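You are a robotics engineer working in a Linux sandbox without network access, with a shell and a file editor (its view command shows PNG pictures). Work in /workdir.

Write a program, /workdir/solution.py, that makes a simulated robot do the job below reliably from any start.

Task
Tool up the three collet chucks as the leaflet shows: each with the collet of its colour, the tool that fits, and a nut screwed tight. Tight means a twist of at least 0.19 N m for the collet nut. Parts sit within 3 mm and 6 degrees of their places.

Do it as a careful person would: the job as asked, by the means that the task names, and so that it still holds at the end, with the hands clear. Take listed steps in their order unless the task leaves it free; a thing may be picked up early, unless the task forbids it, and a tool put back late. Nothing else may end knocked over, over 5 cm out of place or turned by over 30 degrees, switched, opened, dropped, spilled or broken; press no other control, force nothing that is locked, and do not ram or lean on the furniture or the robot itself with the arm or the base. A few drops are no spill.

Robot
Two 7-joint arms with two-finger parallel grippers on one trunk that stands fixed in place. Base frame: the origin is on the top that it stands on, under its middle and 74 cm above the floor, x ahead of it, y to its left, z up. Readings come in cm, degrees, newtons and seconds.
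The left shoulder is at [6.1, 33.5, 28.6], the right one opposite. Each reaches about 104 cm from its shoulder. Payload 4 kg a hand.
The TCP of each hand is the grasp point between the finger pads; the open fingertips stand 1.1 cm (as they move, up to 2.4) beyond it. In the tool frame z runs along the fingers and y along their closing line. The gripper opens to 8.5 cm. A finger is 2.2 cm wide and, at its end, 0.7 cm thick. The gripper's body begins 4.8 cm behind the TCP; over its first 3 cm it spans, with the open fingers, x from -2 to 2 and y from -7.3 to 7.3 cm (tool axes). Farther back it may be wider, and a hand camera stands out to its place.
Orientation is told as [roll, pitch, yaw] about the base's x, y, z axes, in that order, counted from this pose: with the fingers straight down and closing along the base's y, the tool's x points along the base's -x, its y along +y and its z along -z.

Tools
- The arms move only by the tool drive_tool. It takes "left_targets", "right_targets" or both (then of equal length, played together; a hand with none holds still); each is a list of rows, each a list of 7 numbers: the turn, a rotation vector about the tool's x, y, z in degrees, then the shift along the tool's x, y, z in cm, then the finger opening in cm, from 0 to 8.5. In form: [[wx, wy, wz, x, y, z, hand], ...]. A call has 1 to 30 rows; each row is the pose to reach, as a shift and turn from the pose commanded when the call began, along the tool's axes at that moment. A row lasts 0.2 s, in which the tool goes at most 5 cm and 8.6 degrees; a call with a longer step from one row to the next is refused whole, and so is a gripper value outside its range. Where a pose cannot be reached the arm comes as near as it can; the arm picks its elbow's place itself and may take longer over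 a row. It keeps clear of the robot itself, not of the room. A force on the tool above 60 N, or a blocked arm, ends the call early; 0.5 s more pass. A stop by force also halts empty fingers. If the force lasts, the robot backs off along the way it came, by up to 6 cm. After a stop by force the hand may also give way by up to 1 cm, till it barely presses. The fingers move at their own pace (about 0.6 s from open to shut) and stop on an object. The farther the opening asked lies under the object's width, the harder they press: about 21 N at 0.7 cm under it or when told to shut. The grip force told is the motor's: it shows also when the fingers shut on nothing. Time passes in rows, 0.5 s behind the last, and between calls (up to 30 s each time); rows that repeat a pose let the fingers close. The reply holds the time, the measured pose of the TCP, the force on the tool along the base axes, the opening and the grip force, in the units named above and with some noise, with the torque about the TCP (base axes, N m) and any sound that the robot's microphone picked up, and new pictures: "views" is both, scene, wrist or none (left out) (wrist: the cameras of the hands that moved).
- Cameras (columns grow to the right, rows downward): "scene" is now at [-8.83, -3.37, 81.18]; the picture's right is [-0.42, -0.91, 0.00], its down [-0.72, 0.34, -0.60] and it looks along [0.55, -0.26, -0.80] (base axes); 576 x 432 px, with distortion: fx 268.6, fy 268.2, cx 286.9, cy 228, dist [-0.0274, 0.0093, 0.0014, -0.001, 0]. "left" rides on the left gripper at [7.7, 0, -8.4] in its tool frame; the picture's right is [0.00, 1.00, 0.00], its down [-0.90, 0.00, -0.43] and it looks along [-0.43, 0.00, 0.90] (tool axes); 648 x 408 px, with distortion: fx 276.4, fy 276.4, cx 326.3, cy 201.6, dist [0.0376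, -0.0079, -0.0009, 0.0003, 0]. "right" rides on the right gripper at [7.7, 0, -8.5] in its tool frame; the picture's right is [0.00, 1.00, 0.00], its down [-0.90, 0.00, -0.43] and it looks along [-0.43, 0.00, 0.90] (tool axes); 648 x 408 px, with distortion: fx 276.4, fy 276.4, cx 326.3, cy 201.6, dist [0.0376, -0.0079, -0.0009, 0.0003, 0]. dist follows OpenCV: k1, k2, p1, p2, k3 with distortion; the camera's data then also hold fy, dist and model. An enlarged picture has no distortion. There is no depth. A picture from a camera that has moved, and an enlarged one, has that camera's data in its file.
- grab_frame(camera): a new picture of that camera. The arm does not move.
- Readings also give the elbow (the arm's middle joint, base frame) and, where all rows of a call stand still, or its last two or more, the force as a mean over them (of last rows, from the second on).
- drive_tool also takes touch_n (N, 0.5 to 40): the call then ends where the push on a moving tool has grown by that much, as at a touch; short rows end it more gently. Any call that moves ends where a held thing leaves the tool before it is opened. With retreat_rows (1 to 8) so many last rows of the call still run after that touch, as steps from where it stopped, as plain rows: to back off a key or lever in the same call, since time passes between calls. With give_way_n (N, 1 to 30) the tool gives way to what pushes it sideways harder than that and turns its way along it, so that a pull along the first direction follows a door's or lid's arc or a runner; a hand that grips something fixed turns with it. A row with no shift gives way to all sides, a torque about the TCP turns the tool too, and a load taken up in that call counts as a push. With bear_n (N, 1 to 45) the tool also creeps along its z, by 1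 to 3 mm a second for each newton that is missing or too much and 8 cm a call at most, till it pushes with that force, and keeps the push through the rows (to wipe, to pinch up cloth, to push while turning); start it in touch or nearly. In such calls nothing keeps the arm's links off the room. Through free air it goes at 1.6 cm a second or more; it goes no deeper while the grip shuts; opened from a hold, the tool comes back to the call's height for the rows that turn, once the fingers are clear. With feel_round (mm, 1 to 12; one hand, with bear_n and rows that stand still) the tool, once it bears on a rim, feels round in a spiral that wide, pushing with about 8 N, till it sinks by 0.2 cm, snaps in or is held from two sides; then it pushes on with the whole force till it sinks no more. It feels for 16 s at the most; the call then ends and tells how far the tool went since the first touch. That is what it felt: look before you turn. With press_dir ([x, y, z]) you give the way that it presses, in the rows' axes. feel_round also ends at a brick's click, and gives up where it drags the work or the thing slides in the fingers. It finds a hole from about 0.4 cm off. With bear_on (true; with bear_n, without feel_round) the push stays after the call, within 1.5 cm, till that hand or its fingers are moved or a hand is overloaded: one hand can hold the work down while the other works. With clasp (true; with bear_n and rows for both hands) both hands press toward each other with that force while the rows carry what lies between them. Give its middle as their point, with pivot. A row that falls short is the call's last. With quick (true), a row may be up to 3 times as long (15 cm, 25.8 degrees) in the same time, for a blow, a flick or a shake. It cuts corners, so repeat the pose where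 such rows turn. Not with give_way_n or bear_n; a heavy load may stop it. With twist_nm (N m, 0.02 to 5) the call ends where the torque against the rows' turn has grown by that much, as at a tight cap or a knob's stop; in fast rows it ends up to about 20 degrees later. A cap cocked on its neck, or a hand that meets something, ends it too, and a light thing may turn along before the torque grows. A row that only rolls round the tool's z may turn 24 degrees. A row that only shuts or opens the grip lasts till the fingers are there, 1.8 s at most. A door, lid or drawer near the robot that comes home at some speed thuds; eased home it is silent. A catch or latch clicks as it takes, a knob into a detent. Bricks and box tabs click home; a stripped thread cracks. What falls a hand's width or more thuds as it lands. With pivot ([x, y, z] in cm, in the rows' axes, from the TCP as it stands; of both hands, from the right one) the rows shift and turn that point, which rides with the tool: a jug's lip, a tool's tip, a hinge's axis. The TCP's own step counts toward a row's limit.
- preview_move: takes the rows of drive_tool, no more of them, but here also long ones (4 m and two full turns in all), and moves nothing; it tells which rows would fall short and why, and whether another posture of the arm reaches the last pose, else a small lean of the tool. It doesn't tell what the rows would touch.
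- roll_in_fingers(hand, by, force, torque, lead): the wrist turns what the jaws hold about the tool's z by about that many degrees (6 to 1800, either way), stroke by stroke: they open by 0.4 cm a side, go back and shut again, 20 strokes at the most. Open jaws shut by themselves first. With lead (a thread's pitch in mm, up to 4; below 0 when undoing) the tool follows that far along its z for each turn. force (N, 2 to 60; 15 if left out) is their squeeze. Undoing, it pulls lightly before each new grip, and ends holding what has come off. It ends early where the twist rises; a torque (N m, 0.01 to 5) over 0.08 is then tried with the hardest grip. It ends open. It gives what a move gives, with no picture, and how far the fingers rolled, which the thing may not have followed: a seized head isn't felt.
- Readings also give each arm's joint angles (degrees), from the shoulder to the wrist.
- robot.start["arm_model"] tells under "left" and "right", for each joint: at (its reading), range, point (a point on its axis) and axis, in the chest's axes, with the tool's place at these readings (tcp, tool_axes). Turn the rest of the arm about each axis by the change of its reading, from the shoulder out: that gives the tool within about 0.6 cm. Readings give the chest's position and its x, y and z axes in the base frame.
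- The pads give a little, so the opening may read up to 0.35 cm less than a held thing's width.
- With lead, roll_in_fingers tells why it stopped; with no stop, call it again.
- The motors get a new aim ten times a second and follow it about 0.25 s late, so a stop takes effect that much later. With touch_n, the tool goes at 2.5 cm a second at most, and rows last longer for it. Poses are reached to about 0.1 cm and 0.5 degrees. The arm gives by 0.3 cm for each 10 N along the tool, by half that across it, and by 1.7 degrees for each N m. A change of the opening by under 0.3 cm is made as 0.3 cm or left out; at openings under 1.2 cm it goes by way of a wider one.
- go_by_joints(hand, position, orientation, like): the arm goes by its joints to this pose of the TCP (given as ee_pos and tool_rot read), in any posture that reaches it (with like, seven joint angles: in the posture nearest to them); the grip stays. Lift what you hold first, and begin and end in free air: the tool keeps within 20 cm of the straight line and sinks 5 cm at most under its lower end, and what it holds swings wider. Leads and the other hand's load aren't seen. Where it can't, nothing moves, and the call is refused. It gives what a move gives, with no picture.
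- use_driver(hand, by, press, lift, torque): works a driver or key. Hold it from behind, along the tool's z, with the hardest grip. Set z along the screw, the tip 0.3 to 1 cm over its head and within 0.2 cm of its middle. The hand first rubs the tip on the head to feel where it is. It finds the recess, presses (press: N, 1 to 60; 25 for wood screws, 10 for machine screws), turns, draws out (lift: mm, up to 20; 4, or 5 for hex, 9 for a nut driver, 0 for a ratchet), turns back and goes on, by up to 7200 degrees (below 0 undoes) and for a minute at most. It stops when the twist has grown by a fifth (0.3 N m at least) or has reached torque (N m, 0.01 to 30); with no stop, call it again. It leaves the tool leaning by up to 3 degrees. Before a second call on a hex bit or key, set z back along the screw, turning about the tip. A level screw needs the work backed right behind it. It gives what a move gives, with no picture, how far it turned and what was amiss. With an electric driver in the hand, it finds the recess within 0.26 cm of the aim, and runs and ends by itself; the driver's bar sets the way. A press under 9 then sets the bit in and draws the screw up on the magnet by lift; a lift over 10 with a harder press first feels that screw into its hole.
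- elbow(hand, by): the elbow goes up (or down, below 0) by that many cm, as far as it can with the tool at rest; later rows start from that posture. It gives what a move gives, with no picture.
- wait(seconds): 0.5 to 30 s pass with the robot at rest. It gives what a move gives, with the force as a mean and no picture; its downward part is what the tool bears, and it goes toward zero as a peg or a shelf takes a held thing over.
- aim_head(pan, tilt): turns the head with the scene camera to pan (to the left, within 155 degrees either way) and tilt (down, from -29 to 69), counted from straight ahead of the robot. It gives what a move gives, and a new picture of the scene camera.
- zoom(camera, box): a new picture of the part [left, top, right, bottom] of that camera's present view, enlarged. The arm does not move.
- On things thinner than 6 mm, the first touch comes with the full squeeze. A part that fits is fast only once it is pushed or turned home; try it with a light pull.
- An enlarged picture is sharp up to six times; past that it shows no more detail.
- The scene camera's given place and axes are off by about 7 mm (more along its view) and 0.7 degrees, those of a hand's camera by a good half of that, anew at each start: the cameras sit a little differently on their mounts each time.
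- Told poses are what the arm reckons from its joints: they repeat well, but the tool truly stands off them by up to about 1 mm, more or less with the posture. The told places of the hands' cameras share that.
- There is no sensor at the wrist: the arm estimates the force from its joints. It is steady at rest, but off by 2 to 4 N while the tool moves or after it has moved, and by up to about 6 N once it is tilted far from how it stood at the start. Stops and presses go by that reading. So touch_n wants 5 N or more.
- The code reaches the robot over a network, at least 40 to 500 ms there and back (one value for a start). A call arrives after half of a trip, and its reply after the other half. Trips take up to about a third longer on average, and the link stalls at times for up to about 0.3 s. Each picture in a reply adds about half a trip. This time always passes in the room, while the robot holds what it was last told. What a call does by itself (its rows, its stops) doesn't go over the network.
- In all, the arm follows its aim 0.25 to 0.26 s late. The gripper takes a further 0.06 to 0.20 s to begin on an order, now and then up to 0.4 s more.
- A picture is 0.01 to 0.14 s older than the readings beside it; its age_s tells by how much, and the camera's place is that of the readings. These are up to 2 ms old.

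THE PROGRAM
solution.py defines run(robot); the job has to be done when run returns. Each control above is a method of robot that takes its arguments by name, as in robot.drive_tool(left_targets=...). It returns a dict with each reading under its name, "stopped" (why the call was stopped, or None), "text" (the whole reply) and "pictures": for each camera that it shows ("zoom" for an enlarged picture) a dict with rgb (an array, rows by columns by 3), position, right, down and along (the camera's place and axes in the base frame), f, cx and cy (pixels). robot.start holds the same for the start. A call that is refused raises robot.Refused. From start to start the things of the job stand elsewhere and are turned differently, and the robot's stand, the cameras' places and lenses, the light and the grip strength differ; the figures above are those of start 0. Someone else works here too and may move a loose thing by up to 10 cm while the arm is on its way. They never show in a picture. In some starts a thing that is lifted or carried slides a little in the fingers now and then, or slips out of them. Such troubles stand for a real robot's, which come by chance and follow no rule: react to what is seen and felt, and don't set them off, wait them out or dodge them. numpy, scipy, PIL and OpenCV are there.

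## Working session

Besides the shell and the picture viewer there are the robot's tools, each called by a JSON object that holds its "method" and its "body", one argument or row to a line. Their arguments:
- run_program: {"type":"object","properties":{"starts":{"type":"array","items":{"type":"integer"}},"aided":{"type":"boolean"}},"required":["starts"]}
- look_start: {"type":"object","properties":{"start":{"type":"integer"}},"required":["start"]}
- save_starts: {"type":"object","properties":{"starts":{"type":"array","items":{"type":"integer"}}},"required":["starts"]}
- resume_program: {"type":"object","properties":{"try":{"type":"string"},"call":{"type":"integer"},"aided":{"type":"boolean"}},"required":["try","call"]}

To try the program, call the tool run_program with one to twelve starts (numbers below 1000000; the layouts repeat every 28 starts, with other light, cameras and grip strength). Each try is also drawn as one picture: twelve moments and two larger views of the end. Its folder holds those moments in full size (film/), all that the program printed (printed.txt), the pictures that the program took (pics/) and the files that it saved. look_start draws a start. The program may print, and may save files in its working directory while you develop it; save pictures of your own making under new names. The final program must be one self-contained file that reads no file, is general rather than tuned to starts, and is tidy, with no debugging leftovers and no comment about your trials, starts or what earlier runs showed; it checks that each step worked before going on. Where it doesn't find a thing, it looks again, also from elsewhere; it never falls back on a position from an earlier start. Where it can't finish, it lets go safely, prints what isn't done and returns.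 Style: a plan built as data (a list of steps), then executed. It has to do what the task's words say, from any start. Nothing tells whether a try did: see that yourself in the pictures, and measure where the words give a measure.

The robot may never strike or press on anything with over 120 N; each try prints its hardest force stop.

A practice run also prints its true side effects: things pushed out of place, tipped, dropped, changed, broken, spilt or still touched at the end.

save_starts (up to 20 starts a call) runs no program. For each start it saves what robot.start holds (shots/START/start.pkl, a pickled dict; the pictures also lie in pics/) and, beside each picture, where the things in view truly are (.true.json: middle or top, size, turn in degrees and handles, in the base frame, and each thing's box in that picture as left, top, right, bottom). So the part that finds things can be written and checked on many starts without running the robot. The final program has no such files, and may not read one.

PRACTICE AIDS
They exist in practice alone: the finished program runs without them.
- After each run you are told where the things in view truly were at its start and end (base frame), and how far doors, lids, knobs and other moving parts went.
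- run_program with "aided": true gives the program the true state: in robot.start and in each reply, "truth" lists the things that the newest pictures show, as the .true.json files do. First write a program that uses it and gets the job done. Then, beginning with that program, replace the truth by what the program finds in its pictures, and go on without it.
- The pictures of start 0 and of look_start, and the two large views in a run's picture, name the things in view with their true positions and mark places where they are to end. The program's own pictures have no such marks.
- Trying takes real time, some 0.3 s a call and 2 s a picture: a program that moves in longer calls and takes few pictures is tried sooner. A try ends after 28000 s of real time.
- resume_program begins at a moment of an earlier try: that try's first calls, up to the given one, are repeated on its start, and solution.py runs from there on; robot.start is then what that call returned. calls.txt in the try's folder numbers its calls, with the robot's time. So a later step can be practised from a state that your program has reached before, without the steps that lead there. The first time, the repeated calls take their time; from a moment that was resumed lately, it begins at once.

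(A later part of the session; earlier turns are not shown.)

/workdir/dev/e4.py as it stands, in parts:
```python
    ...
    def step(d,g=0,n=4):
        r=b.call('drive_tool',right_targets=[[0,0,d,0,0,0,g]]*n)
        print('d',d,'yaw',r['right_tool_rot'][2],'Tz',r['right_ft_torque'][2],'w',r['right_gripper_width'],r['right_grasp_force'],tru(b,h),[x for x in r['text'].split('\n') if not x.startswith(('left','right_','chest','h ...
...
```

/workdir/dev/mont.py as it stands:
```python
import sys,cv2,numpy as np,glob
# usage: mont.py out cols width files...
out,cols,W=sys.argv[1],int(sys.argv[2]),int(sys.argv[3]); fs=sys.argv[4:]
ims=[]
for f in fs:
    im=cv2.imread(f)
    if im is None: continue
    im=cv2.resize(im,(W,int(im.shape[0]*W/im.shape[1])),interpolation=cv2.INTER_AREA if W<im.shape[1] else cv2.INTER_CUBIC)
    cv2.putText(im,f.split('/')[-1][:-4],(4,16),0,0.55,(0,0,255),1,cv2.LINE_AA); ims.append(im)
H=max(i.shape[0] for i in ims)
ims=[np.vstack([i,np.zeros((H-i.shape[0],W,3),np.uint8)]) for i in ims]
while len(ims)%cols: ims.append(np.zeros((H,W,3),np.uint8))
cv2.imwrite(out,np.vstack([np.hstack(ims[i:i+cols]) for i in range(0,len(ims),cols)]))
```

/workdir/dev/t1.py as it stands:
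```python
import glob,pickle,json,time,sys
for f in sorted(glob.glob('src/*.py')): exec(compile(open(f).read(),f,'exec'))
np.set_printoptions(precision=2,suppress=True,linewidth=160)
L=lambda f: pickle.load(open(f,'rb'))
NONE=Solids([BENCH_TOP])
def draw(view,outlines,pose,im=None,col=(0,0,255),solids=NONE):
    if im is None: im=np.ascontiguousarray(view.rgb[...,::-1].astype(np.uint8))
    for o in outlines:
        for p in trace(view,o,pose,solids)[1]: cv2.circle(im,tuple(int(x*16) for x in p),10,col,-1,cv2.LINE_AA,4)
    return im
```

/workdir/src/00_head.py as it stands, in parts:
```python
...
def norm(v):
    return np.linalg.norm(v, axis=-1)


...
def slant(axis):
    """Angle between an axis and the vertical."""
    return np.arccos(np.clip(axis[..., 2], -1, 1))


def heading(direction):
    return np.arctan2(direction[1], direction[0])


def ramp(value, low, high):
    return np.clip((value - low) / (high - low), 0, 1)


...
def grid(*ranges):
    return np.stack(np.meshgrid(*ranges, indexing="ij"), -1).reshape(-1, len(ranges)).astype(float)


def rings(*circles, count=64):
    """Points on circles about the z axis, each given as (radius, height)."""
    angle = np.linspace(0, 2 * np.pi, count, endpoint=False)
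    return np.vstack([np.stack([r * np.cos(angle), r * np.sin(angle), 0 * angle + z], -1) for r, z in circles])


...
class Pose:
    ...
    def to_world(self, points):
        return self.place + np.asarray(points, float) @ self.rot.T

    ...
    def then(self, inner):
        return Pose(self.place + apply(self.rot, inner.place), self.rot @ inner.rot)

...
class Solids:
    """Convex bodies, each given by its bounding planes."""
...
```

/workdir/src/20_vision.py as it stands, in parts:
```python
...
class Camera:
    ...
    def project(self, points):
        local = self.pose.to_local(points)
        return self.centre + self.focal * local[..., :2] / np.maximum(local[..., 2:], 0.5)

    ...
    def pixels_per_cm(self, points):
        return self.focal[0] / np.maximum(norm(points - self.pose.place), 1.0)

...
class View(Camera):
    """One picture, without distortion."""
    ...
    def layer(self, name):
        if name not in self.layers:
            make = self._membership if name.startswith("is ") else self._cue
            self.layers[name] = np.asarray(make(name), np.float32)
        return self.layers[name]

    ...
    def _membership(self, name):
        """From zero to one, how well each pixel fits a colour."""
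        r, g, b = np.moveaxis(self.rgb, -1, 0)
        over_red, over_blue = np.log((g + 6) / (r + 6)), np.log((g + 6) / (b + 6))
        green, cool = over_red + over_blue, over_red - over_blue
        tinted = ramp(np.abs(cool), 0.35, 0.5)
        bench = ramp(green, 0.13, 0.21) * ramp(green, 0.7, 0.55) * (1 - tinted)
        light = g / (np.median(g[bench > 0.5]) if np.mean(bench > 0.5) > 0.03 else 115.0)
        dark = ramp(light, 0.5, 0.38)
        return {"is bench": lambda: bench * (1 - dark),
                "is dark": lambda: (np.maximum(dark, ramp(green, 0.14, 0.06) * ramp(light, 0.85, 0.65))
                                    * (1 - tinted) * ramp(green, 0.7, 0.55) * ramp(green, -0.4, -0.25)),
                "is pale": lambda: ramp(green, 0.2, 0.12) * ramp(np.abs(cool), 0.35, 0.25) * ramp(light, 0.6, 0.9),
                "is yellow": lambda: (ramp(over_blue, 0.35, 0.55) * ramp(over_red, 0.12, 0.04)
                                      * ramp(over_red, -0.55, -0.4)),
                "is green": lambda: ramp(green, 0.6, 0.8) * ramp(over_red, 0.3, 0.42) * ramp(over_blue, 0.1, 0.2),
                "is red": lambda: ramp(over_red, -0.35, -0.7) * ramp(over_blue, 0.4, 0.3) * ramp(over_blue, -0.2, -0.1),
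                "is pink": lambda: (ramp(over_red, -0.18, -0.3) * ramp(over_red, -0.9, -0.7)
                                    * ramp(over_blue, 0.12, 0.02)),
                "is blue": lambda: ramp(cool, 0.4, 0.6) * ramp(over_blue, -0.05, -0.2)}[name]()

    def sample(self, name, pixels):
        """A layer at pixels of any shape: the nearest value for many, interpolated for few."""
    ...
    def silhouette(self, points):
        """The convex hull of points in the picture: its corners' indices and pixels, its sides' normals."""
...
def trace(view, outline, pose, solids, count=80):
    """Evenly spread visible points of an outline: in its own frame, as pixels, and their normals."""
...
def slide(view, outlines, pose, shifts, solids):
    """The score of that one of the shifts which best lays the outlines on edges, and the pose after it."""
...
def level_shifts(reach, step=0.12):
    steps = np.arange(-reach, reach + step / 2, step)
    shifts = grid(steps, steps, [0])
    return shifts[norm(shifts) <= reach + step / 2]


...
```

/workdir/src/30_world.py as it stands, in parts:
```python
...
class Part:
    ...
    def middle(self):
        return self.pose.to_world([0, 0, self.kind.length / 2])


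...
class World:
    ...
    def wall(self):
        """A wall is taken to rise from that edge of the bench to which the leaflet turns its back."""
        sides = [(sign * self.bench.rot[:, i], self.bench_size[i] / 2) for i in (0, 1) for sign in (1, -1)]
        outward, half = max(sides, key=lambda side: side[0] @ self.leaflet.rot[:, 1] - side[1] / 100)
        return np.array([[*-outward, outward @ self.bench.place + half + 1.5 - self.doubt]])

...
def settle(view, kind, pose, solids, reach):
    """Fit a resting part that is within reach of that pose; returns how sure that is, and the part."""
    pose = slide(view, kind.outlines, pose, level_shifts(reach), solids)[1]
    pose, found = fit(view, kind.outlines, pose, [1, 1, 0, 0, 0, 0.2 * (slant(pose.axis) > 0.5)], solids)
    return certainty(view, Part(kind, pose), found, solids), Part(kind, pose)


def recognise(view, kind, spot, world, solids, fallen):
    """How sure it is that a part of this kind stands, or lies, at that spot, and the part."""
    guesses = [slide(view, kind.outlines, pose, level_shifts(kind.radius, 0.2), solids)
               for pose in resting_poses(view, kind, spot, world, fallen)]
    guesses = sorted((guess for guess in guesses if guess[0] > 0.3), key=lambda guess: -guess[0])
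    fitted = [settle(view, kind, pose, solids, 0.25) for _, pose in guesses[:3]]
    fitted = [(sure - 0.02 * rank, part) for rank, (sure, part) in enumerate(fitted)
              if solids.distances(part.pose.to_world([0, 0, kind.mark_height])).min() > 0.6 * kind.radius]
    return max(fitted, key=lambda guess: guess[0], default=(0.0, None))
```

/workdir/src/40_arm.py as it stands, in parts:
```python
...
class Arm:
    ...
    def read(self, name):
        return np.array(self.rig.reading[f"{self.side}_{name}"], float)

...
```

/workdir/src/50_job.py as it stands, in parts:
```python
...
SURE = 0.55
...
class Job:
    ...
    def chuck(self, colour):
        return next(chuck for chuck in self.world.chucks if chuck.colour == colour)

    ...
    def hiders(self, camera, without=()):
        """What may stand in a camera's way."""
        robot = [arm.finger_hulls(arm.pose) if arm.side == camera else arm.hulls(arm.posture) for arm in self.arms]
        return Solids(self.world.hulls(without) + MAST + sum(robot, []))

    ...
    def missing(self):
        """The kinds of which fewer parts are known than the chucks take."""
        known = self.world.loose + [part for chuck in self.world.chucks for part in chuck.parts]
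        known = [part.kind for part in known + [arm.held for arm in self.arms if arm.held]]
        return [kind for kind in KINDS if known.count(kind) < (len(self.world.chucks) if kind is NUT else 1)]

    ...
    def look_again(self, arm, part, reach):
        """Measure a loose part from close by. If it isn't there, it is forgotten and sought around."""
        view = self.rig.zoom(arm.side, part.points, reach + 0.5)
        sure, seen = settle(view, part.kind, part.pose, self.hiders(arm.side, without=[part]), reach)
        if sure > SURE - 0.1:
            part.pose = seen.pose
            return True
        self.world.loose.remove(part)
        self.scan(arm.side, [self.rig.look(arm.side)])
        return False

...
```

```bash
cd /workdir; sed -i 's/> 0.6 \* kind.radius\]/> 0.45 * kind.radius]/' src/30_world.py; cat > dev/t7.py <<'E'
exec(open('dev/t1.py').read())
class Fake:
    def __init__(s,st): s.start=st
def lr(c): c=np.asarray(c,float)+6; return np.stack([np.log(c[...,1]/c[...,0]),np.log(c[...,1]/c[...,2])],-1)
for d in sorted(glob.glob('runs/011_*')):
    s=int(d.split('start')[1]); sc=L(d+'/sc.pkl'); err=np.zeros(6); v=View(sc,err)
    T=json.load(open(f'shots/{s}/pics/000_scene.true.json'))['things']
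    for c in ('left','right'): T+=json.load(open(f'shots/{s}/pics/000_{c}.true.json'))['things']
    T={t['name']:t for t in T}
    out=['bench',np.median(lr(v.rgb[v.layer('is bench')>.5]),0)]
    V=[View(L(f),err) for f in sorted(glob.glob(d+'/t??.pkl'))]
    for k in KINDS[:5]:
        c=np.array(T[k.name]['centre'])-[0,0,k.length/2]; v=min(V,key=lambda v:norm(v.project(c)-v.size/2))
        sc_,p=slide(v,k.outlines,Pose(c),level_shifts(3,.15),NONE); p,f=fit(v,k.outlines,p,[1,1,0,0,0,0],NONE)
        _,px,n=trace(v,k.outlines[0],p,NONE); q=px-n*.2*v.pixels_per_cm(c)
        out+=[k.mark,np.median(lr(v.sample('any',q)*45),0)]
    print(s,*out)
E
python3 dev/t7.py
```

```text
1 bench [0.16 0.14] yellow [-0.09  0.55] green [0.39 0.33] red [-0.45  0.03] pink [-0.39 -0.06] blue [ 0.19 -0.2 ]
11 bench [0.2 0.1] yellow [-0.11  0.88] green [0.56 0.38] red [-0.79 -0.01] pink [-0.37 -0.12] blue [ 0.22 -0.26]
12 bench [0.18 0.11] yellow [-0.09  0.77] green [0.38 0.26] red [-0.68 -0.01] pink [-0.36 -0.1 ] blue [ 0.22 -0.23]
13 bench [0.19 0.1 ] yellow [-0.09  0.7 ] green [0.59 0.39] red [-0.63  0.01] pink [-0.34 -0.09] blue [ 0.21 -0.27]
15 bench [0.18 0.12] yellow [-0.15  0.85] green [0.58 0.42] red [-0.76  0.02] pink [-0.38 -0.09] blue [ 0.2  -0.23]
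2 bench [0.18 0.14] yellow [-0.07  0.49] green [0.32 0.26] red [-0.56  0.04] pink [-0.34 -0.04] blue [ 0.19 -0.17]
20 bench [0.17 0.15] yellow [-0.12  0.76] green [0.49 0.39] red [-0.71  0.05] pink [-0.34 -0.04] blue [ 0.16 -0.17]
23 bench [0.19 0.17] yellow [-0.1   0.72] green [0.59 0.46] red [-0.7   0.06] pink [-0.34 -0.03] blue [ 0.21 -0.15]
25 bench [0.18 0.14] yellow [-0.09  0.69] green [0.51 0.39] red [-0.6   0.05] pink [-0.33 -0.05] blue [ 0.21 -0.21]
6 bench [0.23 0.09] yellow [-0.03  0.48] green [0.57 0.36] red [-0.39 -0.01] pink [-0.3 -0.1] blue [ 0.28 -0.22]
7 bench [0.14 0.17] yellow [-0.13  0.64] green [0.52 0.46] red [-0.63  0.06] pink [-0.41 -0.03] blue [ 0.17 -0.16]
9 bench [0.19 0.13] yellow [-0.11  0.67] green [0.47 0.36] red [-0.59  0.04] pink [-0.38 -0.08] blue [ 0.24 -0.22]
```

```bash
cd /workdir; python3 - <<'E'
s=open('src/20_vision.py').read()
s=s.replace('ramp(over_red, -0.35, -0.7) * ramp(over_blue, 0.4, 0.3) * ramp(over_blue, -0.2, -0.1)','ramp(over_red, -0.25, -0.45) * ramp(over_blue, 0.4, 0.3)')
s=s.replace('ramp(cool, 0.4, 0.6) * ramp(over_blue, -0.05, -0.2)','ramp(cool, 0.22, 0.34) * ramp(over_blue, -0.05, -0.13)')
s=s.replace('ramp(green, 0.6, 0.8) * ramp(over_red, 0.3, 0.42) * ramp(over_blue, 0.1, 0.2)','ramp(green, 0.48, 0.66) * ramp(over_red, 0.25, 0.35) * ramp(over_blue, 0.12, 0.2)')
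open('src/20_vision.py','w').write(s)
E
python3 dev/t5.py | cut -c1-230
```

```text
1 4.0s yel:1.00 gri:1.00 gre:0.96Z deb:1.00 red:1.00 edg:1.00 col:1.00 col:0.96 col:1.00 FALSE [('red ', 0.54, [31.0, -8.0, 4.0]), ('edge', 0.44, [23.0, -13.0, 4.0]), ('nut', 0.31, [42.0, -10.0, 1.0])]
11 4.0s yel:1.00 gri:1.00 gre:1.00 deb:0.71 red:1.00 edg:1.00 col:1.00 col:1.00 FALSE [('red ', 0.68, [25.0, 21.0, 4.0]), ('nut', 0.34, [34.0, 61.0, 1.0]), ('red ', 0.67, [25.0, 21.0, 4.0]), ('edge', 0.36, [16.0, 26.0, 4.0])]
12 3.9s yel:0.98 gri:1.00 gre:1.00 deb:1.00 red:0.96 edg:0.95 col:1.00 col:1.00 col:1.00 FALSE [('red ', 0.53, [31.0, -8.0, 4.0]), ('edge', 0.35, [34.0, -14.0, 4.0])]
13 3.8s yel:0.89 gri:1.00 gre:1.00 deb:1.00 red:0.86 edg:1.00 col:0.88 col:1.00 col:1.00 FALSE [('red ', 0.41, [51.0, 40.0, 4.0])]
15 3.8s yel:1.00 gri:1.00 gre:1.00 deb:1.00 red:1.00 edg:1.00 col:1.00 col:1.00 col:0.52 FALSE [('red ', 0.62, [24.0, 36.0, 4.0])]
2 3.5s yel:1.00 gri:0.93 gre:1.00 deb:0.98 red:1.00 edg:0.78 col:1.00 col:0.93 col:1.00 FALSE [('red ', 0.49, [21.0, -7.0, 4.0]), ('edge', 0.37, [19.0, -13.0, 4.0]), ('edge', 0.35, [14.0, -13.0, 4.0]), ('edge', 0.32, [14.0, -13.0,
20 3.9s yel:0.84 gri:1.00 gre:1.00 deb:1.00 red:1.00 edg:1.00 col:1.00 col:0.97 col:0.85 FALSE [('red ', 0.46, [72.0, 9.0, 4.0]), ('edge', 0.43, [73.0, 14.0, 4.0]), ('edge', 0.4, [67.0, 14.0, 4.0]), ('nut', 0.54, [8.0, 2.0, 1.0])]
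23 4.1s yel:1.00 gri:1.00 gre:1.00 deb:1.00 red:1.00 edg:1.00 col:0.81 col:1.00 col:1.00 FALSE [('red ', 0.56, [22.0, 29.0, 4.0])]
25 3.8s yel:0.89 gri:1.00 gre:0.90 deb:1.00 red:0.79 edg:1.00 col:0.91 col:1.00 col:0.97 FALSE [('red ', 0.39, [70.0, 4.0, 4.0]), ('edge', 0.36, [65.0, 10.0, 4.0]), ('edge', 0.34, [70.0, 10.0, 4.0]), ('nut', 0.33, [21.0, 41.0, 1.0
6 3.3s yel:1.00 gri:1.00 gre:1.00 deb:1.00 red:1.00 edg:0.97 col:1.00 col:1.00 col:1.00 FALSE []
7 3.6s yel:1.00 gri:0.90 gre:1.00 deb:0.98 red:1.00 edg:0.74 col:1.00 col:1.00 col:1.00 FALSE [('red ', 0.51, [20.0, -7.0, 4.0]), ('edge', 0.43, [24.0, -13.0, 4.0]), ('edge', 0.4, [18.0, -13.0, 4.0]), ('edge', 0.4, [18.0, -13.0, 4
9 3.2s yel:1.00 gri:1.00 gre:0.74 deb:1.00 red:0.97 edg:0.90 col:1.00 col:1.00 col:1.00 FALSE [('red ', 0.6, [30.0, -7.0, 4.0]), ('edge', 0.37, [22.0, -13.0, 4.0]), ('edge', 0.33, [33.0, -13.0, 4.0]), ('edge', 0.35, [28.0, -13.0, 
```

```bash
cd /workdir; python3 - <<'E'
s=open('src/50_job.py').read()
s=s.replace('''        sure, seen = settle(view, part.kind, part.pose, self.hiders(arm.side, without=[part]), reach)
        if sure > SURE - 0.1:''','''        solids = self.hiders(arm.side, without=[part])
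        sure, seen = settle(view, part.kind, part.pose, solids, reach)
        if sure < 0.85 and reach > 1:
            mark = seen.pose.to_world([0, 0, part.kind.mark_height])
            other = recognise(view, part.kind, mark, self.world, solids, slant(part.pose.axis) > 0.5)
            sure, seen = max((sure + 0.03, seen), other, key=lambda guess: guess[0])
        if sure > SURE - 0.1:''')
open('src/50_job.py','w').write(s)
E
cat > dev/hook.py <<'E'


# ===== development hook =====
import pickle, time, traceback, os
np.set_printoptions(precision=2, suppress=True, linewidth=200)
_log = open('log.txt', 'w'); _S = {'n': 0, 'pic': 0, 'truth': [], 'job': None}
def log(*a): print('[%d %.0fs]' % (_S['n'], _S['job'].rig.reading['t'] if _S['job'] else 0), *a, file=_log, flush=True)
_call = Rig.call
def _c(self, control, **k):
    _S['n'] += 1
    try: r = _call(self, control, **k)
    except Trouble as t: log('REFUSED', t); raise
    if r.get('truth') is not None: _S['truth'] = r['truth']
    if r.get('pictures'): _S['last'] = list(r['pictures'].values())[0]
    side = k.get('hand') or next((s for s in ('left', 'right') if s + '_targets' in k), None)
    ex = [x for x in r['text'].split('\n') if not x.startswith(('left_', 'right_', 'chest', 'head pan', 't:', 'right joints allow', 'left joints allow', 'stopped: None'))]
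    if side:
        log('  ', control[:5], side[0], r[side + '_ee_pos'], r[side + '_tool_rot'], 'w', r[side + '_gripper_width'], 'F', r[side + '_force'], 'T', r[side + '_ft_torque'][2], 'q', np.round(r[side + '_joint angles']).astype(int), ex or '')
    return r
Rig.call = _c
def tru(kind, near):
    m = [t for t in _S['truth'] if t['name'].endswith(kind.name)]
    return min(m, key=lambda t: norm(np.array(t['centre']) - near)) if m else None
def vs(part):
    t = tru(part.kind, part.middle)
    return '%s %s sl%.1f' % (part.kind.name, part.middle, slant(part.pose.axis) / DEG) + (' ERR %s tilt %s' % (part.middle - t['centre'], t['tilt']) if t else '')
def overlay(tag, view, items, keep=None):
    im = np.ascontiguousarray(view.rgb[..., ::-1].astype(np.uint8))
    for outs, pose in items:
        for o in outs:
            for p in trace(view, o, pose, Solids([BENCH_TOP]), 50)[1]: cv2.circle(im, tuple(int(x * 16) for x in p), 12, (255, 0, 255), -1, cv2.LINE_AA, 4)
    cv2.imwrite('o%03d_%s.jpg' % (_S['n'], tag), im)
    if KEEP: pickle.dump(dict(pic=_S['last'], items=[(p.place, p.rot) for _, p in items], truth=_S['truth'], errs=_S['job'].rig.mount_errors, read={k: v for k, v in _S['job'].rig.reading.items() if k not in ('pictures', 'text', 'arm_model')}, keep=keep), open('k%03d_%s.pkl' % (_S['n'], tag), 'wb'))
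_zoom = Rig.zoom
def _z(self, *a):
    _S['view'] = _zoom(self, *a); return _S['view']
Rig.zoom = _z
def after(name, f):
    g = getattr(Job, name)
    def w(self, *a, **k):
        t0 = time.process_time(); r = g(self, *a, **k); _S['cpu'] = time.process_time() - t0; f(self, r, *a, **k); return r
    w.__name__ = name; setattr(Job, name, w)
    for i, s in enumerate(PLAN):
        if s.action is g: PLAN[i] = s._replace(action=w)
after('calibrate', lambda j, r, side: log('CAL', side, {k: np.append(v[:3], v[3:] / DEG) for k, v in j.rig.mount_errors.items()}, 'block', j.world.block.place, heading(j.world.block.rot[:, 0]) / DEG, [c.colour for c in j.world.chucks], 'leaflet', j.world.leaflet.to_world([0, LEAFLET_DEPTH / 2, 0]), 'wall', j.world.wall(), len(j.sightings)))
after('survey', lambda j, r: log('SURVEY', [(p.kind.name, p.middle.round(1).tolist(), round(slant(p.pose.axis) / DEG)) for p in j.world.loose], 'missing', [k.name for k in j.missing()]))
after('plan_take', lambda j, r, *a: log('PLAN', vs(r[0]), r[1][0].arm.side, 'cost %.1f tilt %.0f cpu %.1f' % (r[1][0].cost, slant(-r[1][0].goal.axis) / DEG, _S['cpu'])))
after('travel', lambda j, r, *a: log('AT cost %.1f cpu %.1f' % (r.cost, _S['cpu'])))
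def _la(j, r, arm, part, reach): log('LOOK', r, vs(part)); overlay('look', _S['view'], [(part.kind.outlines, part.pose)], part.kind.name)
after('look_again', _la)
def _mh(j, r, arm, view, *a):
    p = Part(arm.held.kind, arm.pose.then(arm.held.pose)); log('HELD', vs(p), 'in hand', arm.held.pose.place, arm.held.pose.axis); overlay('held', view, [(p.kind.outlines, p.pose)], p.kind.name)
after('measure_held', _mh)
after('find_chuck', lambda j, r, cam, view, chuck, reach: log('CHUCK', cam, chuck.colour, r))
def _in(j, r, arm, chuck, kind): log('INSPECT', r and vs(r)); overlay('insp', _S['view'], [(kind.outlines, r.pose)] if r else [], kind.name)
after('inspect', _in)
_init = Job.__init__
def _i(self, robot): _init(self, robot); _S['job'] = self
Job.__init__ = _i
_carry = carry_out
def carry_out(job, step):
    i = [s.text for s in PLAN].index(step.text)
    log('STEP', i, step.text)
    if i > LAST: return True
    ok = _carry(job, step)
    if EXTRA and i == LAST: EXTRA(job)
    return ok
_print = print
def print(*a, **k):
    if 'file' not in k: log('PRINT', *a)
    _print(*a, **k)
_run = run
def run(robot):
    t0 = time.process_time()
    try: _run(robot)
    except Exception: log(traceback.format_exc()); _print(traceback.format_exc()[-900:])
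    log('END cpu %.0f' % (time.process_time() - t0))
KEEP, LAST, EXTRA = False, 99, None
E
cat > dev/build.sh <<'E'
#!/bin/bash
# usage: build.sh final | build.sh [python lines appended after the hook]
cd /workdir
if [ "$1" = final ]; then cat src/*.py > solution.py; else cat src/*.py dev/hook.py > solution.py; echo "$1" >> solution.py; fi
python3 -m py_compile solution.py && wc -l solution.py
E
chmod +x dev/build.sh; dev/build.sh "KEEP=True; LAST=4
def EXTRA(job):
    for arm in job.arms:
        g,c=job.viewpoints(arm,np.array([0,0,14.]),42,(-45,-35,35,45,55))
        c=c*0+np.where(np.array([job.rig.camera(arm.side,g[i]).pose.axis[2] for i in range(len(c))])<-0.55,9,0)
        job.travel(stations(arm,g,c,0,hand_spheres(8.5),job.obstacles(arm)),8.5); v=job.rig.look(arm.side); overlay('mast',v,[])
"
```

```text
1589 solution.py
```

{"method": "run_program", "body": {
  "starts": [0,20],
  "aided": true
}}

```text
start 0: the program ran to its end; ended at 157 s after 116 calls; force stops 0; side effects: none; picture: runs/012_start0/film.png
truly, at the start (base frame, cm): yellow collet middle [27.8, 3.0, 1.7], turned 118.0 degrees; grinding point middle [30.0, -7.0, 3.9], turned 0.0 degrees; green collet middle [22.3, -22.9, 1.7], turned -16.0 degrees; deburring brush middle [35.5, -7.0, 3.9], turned 0.0 degrees; red collet middle [53.2, -19.8, 1.7], turned -89.0 degrees; edge finder middle [24.5, -7.0, 3.9], turned 0.0 degrees; collet nut middle [57.1, -27.4, 1.0], turned -13.0 degrees; collet nut middle [85.4, -17.6, 1.0], turned 15.0 degrees; collet nut middle [83.0, -9.5, 1.0], turned -51.0 degrees; leaflet middle [61.1, 20.6, 13.3], turned -13.0 degrees
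truly, at the end (base frame, cm): yellow collet middle [27.8, 3.0, 1.7], turned 118.0 degrees; grinding point middle [30.0, -7.0, 3.9], turned 0.0 degrees; green collet middle [22.3, -22.9, 1.7], turned -16.0 degrees; deburring brush middle [35.5, -7.0, 3.9], turned 0.0 degrees; red collet middle [53.2, -19.8, 1.7], turned -89.0 degrees; edge finder middle [24.5, -7.0, 3.9], turned 0.0 degrees; collet nut middle [57.1, -27.4, 1.0], turned -13.0 degrees; collet nut middle [85.4, -17.6, 1.0], turned 15.0 degrees; collet nut middle [83.0, -9.5, 1.0], turned -51.0 degrees
put the yellow collet into the yellow chuck: the yellow collet could not be taken
put the yellow collet into the yellow chuck: the yellow collet could not be taken
put the yellow collet into the yellow chuck: the yellow collet could not be taken
put the yellow collet into the yellow chuck: the yellow collet could not be taken
Not done: put the yellow collet into the yellow chuck; put the grinding point into the yellow chuck; set a nut on the yellow chuck; screw the nut of the yellow chuck tight

start 20: the program ran to its end; ended at 254 s after 167 calls; force stops 0; side effects: none; picture: runs/012_start20/film.png
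truly, at the start (base frame, cm): yellow collet middle [58.9, -2.6, 1.7], turned -103.0 degrees; grinding point middle [70.0, 7.0, 3.9], turned 180.0 degrees; green collet middle [72.3, 25.2, 1.7], turned 73.0 degrees; deburring brush middle [64.5, 7.0, 3.9], turned -180.0 degrees; red collet middle [37.8, -5.9, 1.7], turned 0.0 degrees; edge finder middle [75.5, 7.0, 3.9], turned 180.0 degrees; collet nut middle [29.9, 23.8, 1.0], turned -9.0 degrees; collet nut middle [8.5, 19.7, 1.0], turned 18.0 degrees; collet nut middle [2.1, 10.4, 1.0], turned 127.0 degrees; leaflet middle [55.2, -23.4, 13.3], turned -173.0 degrees
truly, at the end (base frame, cm): yellow collet middle [58.9, -2.6, 1.7], turned -103.0 degrees; grinding point middle [70.0, 7.0, 3.9], turned 180.0 degrees; green collet middle [72.3, 25.2, 1.7], turned 73.0 degrees; deburring brush middle [64.5, 7.0, 3.9], turned -180.0 degrees; red collet middle [37.8, -5.9, 1.7], turned 0.0 degrees; edge finder middle [75.5, 7.0, 3.9], turned 180.0 degrees; collet nut middle [29.9, 23.8, 1.0], turned -9.0 degrees; collet nut middle [8.5, 19.7, 1.0], turned 18.0 degrees; collet nut middle [2.1, 10.4, 1.0], turned 127.0 degrees
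put the yellow collet into the yellow chuck: the yellow collet could not be taken
put the yellow collet into the yellow chuck: the yellow collet could not be taken
put the yellow collet into the yellow chuck: the yellow collet could not be taken
put the yellow collet into the yellow chuck: the yellow collet could not be taken
Not done: put the yellow collet into the yellow chuck; put the grinding point into the yellow chuck; set a nut on the yellow chuck; screw the nut of the yellow chuck tight
```

```bash
cd /workdir; wc -l src/*; head -75 runs/012_start0/log.txt | cut -c1-260; ls runs/012_start0 | head -30
```

```text
  166 src/00_head.py
   85 src/10_parts.py
  247 src/20_vision.py
  164 src/30_world.py
  332 src/40_arm.py
  473 src/50_job.py
   37 src/60_plan.py
 1504 total
[0 0s] STEP 0 map the bench
[1 3s]    go_by r [38.97, -40.6, 68.06] [-16.4, -22.9, 24.1] w 8.53 F [0.2, -1.2, -0.2] T 0.14 q [  -5    0    9   38    0  114 -146] 
[2 6s]    go_by l [34.89, 15.5, 68.14] [-19.8, -20.1, 15.8] w 8.53 F [0.9, 0.7, -2.4] T -0.06 q [ 27   0  -4  38   0 114 137] 
[4 7s] CHUCK scene  [ 48.83 -10.47   6.4 ]
[4 7s] CHUCK scene  [ 58.44 -10.49   6.4 ]
[4 7s] CHUCK scene  [ 68.02 -10.49   6.4 ]
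[4 7s] STEP 1 calibrate the left camera
[5 12s]    go_by l [55.06, -10.48, 19.59] [0.0, -0.1, 0.2] w 8.53 F [2.3, 1.5, -0.9] T 0.0 q [ 41  54  -3  40   2  85 137] 
[5 12s] AT cost 0.4 cpu 0.0
[6 12s] CHUCK left yellow [48.52 -9.78  6.4 ]
[6 12s] CHUCK left green [58.05 -9.75  6.4 ]
[6 12s] CHUCK left red [67.55 -9.69  6.4 ]
[7 17s]    go_by l [58.03, -9.56, 19.81] [-0.1, 14.8, 75.0] w 8.53 F [-0.4, 0.1, 0.5] T 0.06 q [ 33  52   0  46 -14  77  75] 
[7 17s] AT cost 0.4 cpu 0.0
[8 17s] CHUCK left yellow [ 48.26 -10.02   6.4 ]
[8 17s] CHUCK left green [57.79 -9.96  6.4 ]
[8 17s] CHUCK left red [67.31 -9.92  6.4 ]
[9 27s]    go_by l [59.03, -5.66, 18.91] [0.1, -9.9, -104.9] w 8.53 F [-1.0, 1.8, -0.6] T -0.07 q [  32   51    1   49  -11   77 -104] 
[9 27s] AT cost 0.6 cpu 0.0
[10 27s] CHUCK left yellow [ 48.45 -10.11   6.4 ]
[10 27s] CHUCK left green [ 57.94 -10.06   6.4 ]
[10 27s] CHUCK left red [ 67.44 -10.     6.4 ]
[11 30s]    go_by l [56.93, -10.35, 19.83] [-0.2, 15.0, 179.8] w 8.53 F [0.9, 1.1, -3.2] T -0.1 q [ 45  47   0  58  11  66 -49] 
[11 30s] AT cost 0.5 cpu 0.0
[12 30s] CHUCK left yellow [ 48.54 -10.05   6.4 ]
[12 30s] CHUCK left green [ 58.   -10.01   6.4 ]
[12 30s] CHUCK left red [67.54 -9.99  6.4 ]
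[12 30s] CAL left {'scene': array([-0.06, -0.06,  0.34, -0.18, -0.17, -0.1 ]), 'right': array([ 0., -0.,  0.,  0.,  0.,  0.]), 'left': array([-0.28, -0.14,  0.06, -0.21,  0.06,  0.2 ])} block [ 57.99 -10.02   0.  ] 0.13937346411825577 ['yellow', 'green', 'red'
[12 30s] STEP 2 calibrate the right camera
[13 36s]    go_by l [34.94, 15.46, 68.1] [21.8, 18.1, -158.8] w 8.53 F [1.5, -0.8, -2.9] T 0.03 q [ 33   0   2  38   0 114 -49] 
[14 39s]    go_by r [56.62, -12.32, 19.52] [-0.1, 0.1, 59.8] w 8.53 F [0.9, -0.6, -0.5] T 0.06 q [  22   37    0   74    0   68 -142] 
[14 39s] AT cost 0.4 cpu 0.0
[15 39s] CHUCK right yellow [48.43 -9.89  6.4 ]
[15 39s] CHUCK right green [58.09 -9.95  6.4 ]
[15 39s] CHUCK right red [ 67.73 -10.02   6.4 ]
[16 44s]    go_by r [59.93, -11.99, 19.57] [0.2, 0.0, 134.8] w 8.53 F [0.5, 1.2, -1.8] T -0.01 q [ 21  42   0  66   0  73 -66] 
[16 44s] AT cost 0.3 cpu 0.0
[17 44s] CHUCK right yellow [ 48.5  -10.01   6.4 ]
[17 44s] CHUCK right green [58.03 -9.98  6.4 ]
[17 44s] CHUCK right red [67.59 -9.96  6.4 ]
[18 48s]    go_by r [60.35, -8.73, 19.62] [-0.1, 0.1, -150.1] w 8.53 F [0.2, -1.3, -1.1] T -0.22 q [23 44 -1 62  1 74  6] 
[18 48s] AT cost 0.3 cpu 0.0
[19 48s] CHUCK right yellow [48.57 -9.99  6.4 ]
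[19 48s] CHUCK right green [ 58.05 -10.01   6.4 ]
[19 48s] CHUCK right red [ 67.58 -10.03   6.4 ]
[20 53s]    go_by r [57.34, -7.43, 19.6] [0.2, 0.0, -74.9] w 8.53 F [-0.5, 1.4, -2.0] T -0.01 q [26 41  0 68  0 71 79] 
[20 53s] AT cost 0.3 cpu 0.0
[21 53s] CHUCK right yellow [ 48.55 -10.     6.4 ]
[21 53s] CHUCK right green [ 58.08 -10.     6.4 ]
[21 53s] CHUCK right red [67.59 -9.99  6.4 ]
[21 53s] CAL right {'scene': array([-0.13, -0.08,  0.39, -0.16, -0.18,  0.07]), 'right': array([ 0.14, -0.2 ,  0.44, -0.3 , -0.22, -0.27]), 'left': array([-0.26, -0.13,  0.05, -0.18, -0.  ,  0.34])} block [ 58.01 -10.01   0.  ] -0.021391750794613737 ['yellow',
[21 53s] STEP 3 find the parts
[22 58s]    go_by r [38.98, -40.6, 68.11] [27.4, 5.1, -113.1] w 8.53 F [0.9, 0.7, -2.0] T -0.2 q [ -7   0   6  38   0 114  79] 
[28 58s] SURVEY [('nut', [82.9, -9.5, 1.0], 0), ('grinding point', [30.0, -7.0, 3.9], 0), ('deburring brush', [35.5, -7.0, 3.9], 0), ('red collet', [53.2, -19.8, 1.7], 0), ('nut', [57.1, -27.4, 1.0], 0), ('nut', [85.3, -17.6, 1.0], 0), ('yellow collet', [27.8,
[28 58s] STEP 4 put the yellow collet into the yellow chuck
[28 58s] PLAN yellow collet [27.8   3.11  1.7 ] sl0.0 ERR [-0.    0.11  0.  ] tilt 0 left cost 1.7 tilt 0 cpu 1.2
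[29 64s]    drive l [34.97, 15.45, 68.09] [21.7, 18.1, -158.8] w 4.16 F [1.6, -0.5, -2.9] T -0.01 q [ 33   0   2  38   0 114 -49] 
[30 67s]    go_by l [41.23, 0.53, 39.69] [14.2, 0.8, -133.7] w 4.16 F [-0.9, 0.2, -2.1] T -0.06 q [ 41  12  -3  78   1  76 -90] 
[31 70s]    go_by l [27.75, 3.08, 11.14] [-0.1, 0.1, -105.2] w 4.16 F [1.3, -0.3, -2.5] T -0.05 q [  54   25    1  117    0   38 -128] 
[31 70s] AT cost 1.7 cpu 0.0
[33 70s] LOOK False yellow collet [27.8   3.11  1.7 ] sl0.0 ERR [-0.    0.11  0.  ] tilt 0
[33 70s] PLAN yellow collet [27.85  3.12  1.7 ] sl0.0 ERR [0.05 0.12 0.  ] tilt 0 left cost 1.1 tilt 0 cpu 1.1
[34 72s]    go_by l [27.89, 3.1, 11.15] [-0.1, 0.1, -105.2] w 4.16 F [1.2, 1.2, -1.7] T -0.05 q [  54   25    1  117    0   38 -128] 
[34 72s] AT cost 1.1 cpu 0.0
[36 72s] LOOK False yellow collet [27.85  3.12  1.7 ] sl0.0 ERR [0.05 0.12 0.  ] tilt 0
[36 72s] PLAN yellow collet [27.85  3.12  1.7 ] sl0.0 ERR [0.05 0.12 0.  ] tilt 0 left cost 1.1 tilt 0 cpu 1.0
[37 75s]    go_by l [27.89, 3.09, 11.14] [-0.1, 0.1, -105.2] w 4.16 F [1.2, 1.0, -1.4] T -0.06 q [  54   25    1  117    0   38 -128] 
[37 75s] AT cost 1.1 cpu 0.0
[39 75s] LOOK False yellow collet [27.85  3.12  1.7 ] sl0.0 ERR [0.05 0.12 0.  ] tilt 0
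[39 75s] PLAN yellow collet [27.86  3.13  1.7 ] sl0.0 ERR [0.06 0.13 0.  ] tilt 0 left cost 1.1 tilt 0 cpu 1.0
[40 77s]    go_by l [27.89, 3.09, 11.14] [-0.1, 0.1, -105.2] w 4.16 F [1.2, 1.0, -1.4] T -0.05 q [  54   25    1  117    0   38 -128] 
[40 77s] AT cost 1.1 cpu 0.0
[42 77s] LOOK False yellow collet [27.86  3.13  1.7 ] sl0.0 ERR [0.06 0.13 0.  ] tilt 0
[42 77s] PLAN yellow collet [27.85  3.12  1.7 ] sl0.0 ERR [0.05 0.12 0.  ] tilt 0 left cost 1.1 tilt 0 cpu 1.1
[43 79s]    go_by l [27.89, 3.09, 11.14] [-0.1, 0.1, -105.2] w 4.16 F [1.2, 1.0, -1.6] T -0.05 q [  54   25    1  117    0   38 -128] 
calls.txt
film
film.png
k033_look.pkl
k036_look.pkl
k039_look.pkl
k042_look.pkl
k045_look.pkl
k048_look.pkl
k051_look.pkl
k054_look.pkl
k057_look.pkl
k060_look.pkl
k063_look.pkl
k066_look.pkl
k068_look.pkl
k072_look.pkl
k076_look.pkl
k079_look.pkl
k082_look.pkl
k085_look.pkl
k088_look.pkl
k091_look.pkl
k094_look.pkl
k097_look.pkl
k100_look.pkl
k103_look.pkl
k106_look.pkl
k111_mast.pkl
k116_mast.pkl
```

```bash
cd /workdir; python3 dev/mont.py pics/a.png 3 600 runs/012_start0/o033_look.jpg runs/012_start0/*mast.jpg $(ls runs/012_start20/*look.jpg | head -1) runs/012_start20/*mast.jpg
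```

```text
(no output)
```

View /workdir/pics/a.png

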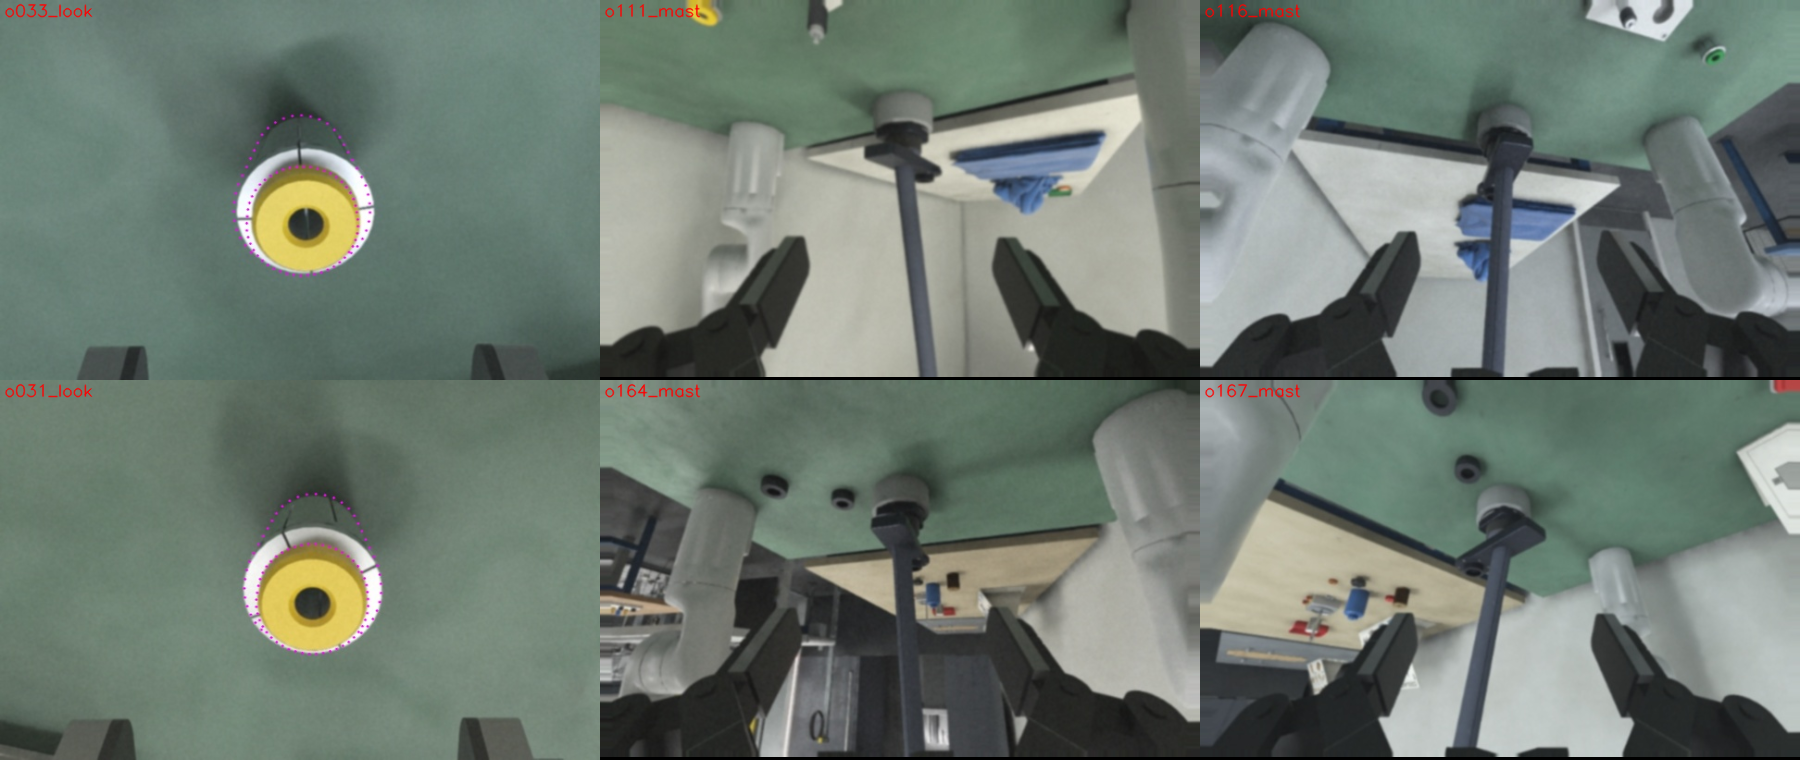

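```bash
cd /workdir; cat > dev/t8.py <<'E'
exec(open('dev/t1.py').read())
ims=[]
shapes=[rings((4.6,0),(4.6,4.8)),rings((3.6,4.8),(3.6,9)),grid([-12,8.5],[-2.4,2.4],[8.8,11.5]),grid([0,3],[-1.5,1.5],[11,70])]
V=[]
for f,c in (('012_start0/k111_mast','right'),('012_start0/k116_mast','left'),('012_start20/k164_mast','right'),('012_start20/k167_mast','left')):
    d=L('runs/'+f+'.pkl'); V.append(View(d['pic'],d['errs'][c]))
for f in ('011_start11/sc','011_start20/t21'): V.append(View(L('runs/'+f+'.pkl'),np.zeros(6)))
for v in V:
    m=v.project(np.array([0,0,12.])).astype(int); k=3 if v.focal[0]<400 else 1; h=300//k
    im=cv2.resize(cv2.copyMakeBorder((255*(v.rgb[...,::-1]/255)**.7).astype(np.uint8),400,400,400,400,0)[m[1]+400-h:m[1]+400+h,m[0]+400-h:m[0]+400+h],None,fx=k,fy=k,interpolation=cv2.INTER_CUBIC)
    for s,col in zip(shapes,[(0,0,255),(0,255,255),(255,0,255),(255,255,0)]):
        cv2.polylines(im,[((v.silhouette(s)[1]-m+h+.5)*k).astype(np.int32)],True,col,1)
    ims.append(im); print(v.pose.place)
cv2.imwrite('pics/a.png',np.vstack([np.hstack(ims[:3]),np.hstack(ims[3:])]))
E
python3 dev/t8.py
```

```text
[ 35.51 -20.71  20.57]
[35.33  9.78 34.54]
[ 37.65 -10.52  28.09]
[25.74 26.17 34.56]
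[-8.93 -0.01 80.23]
[-8.93  0.02 80.22]
```

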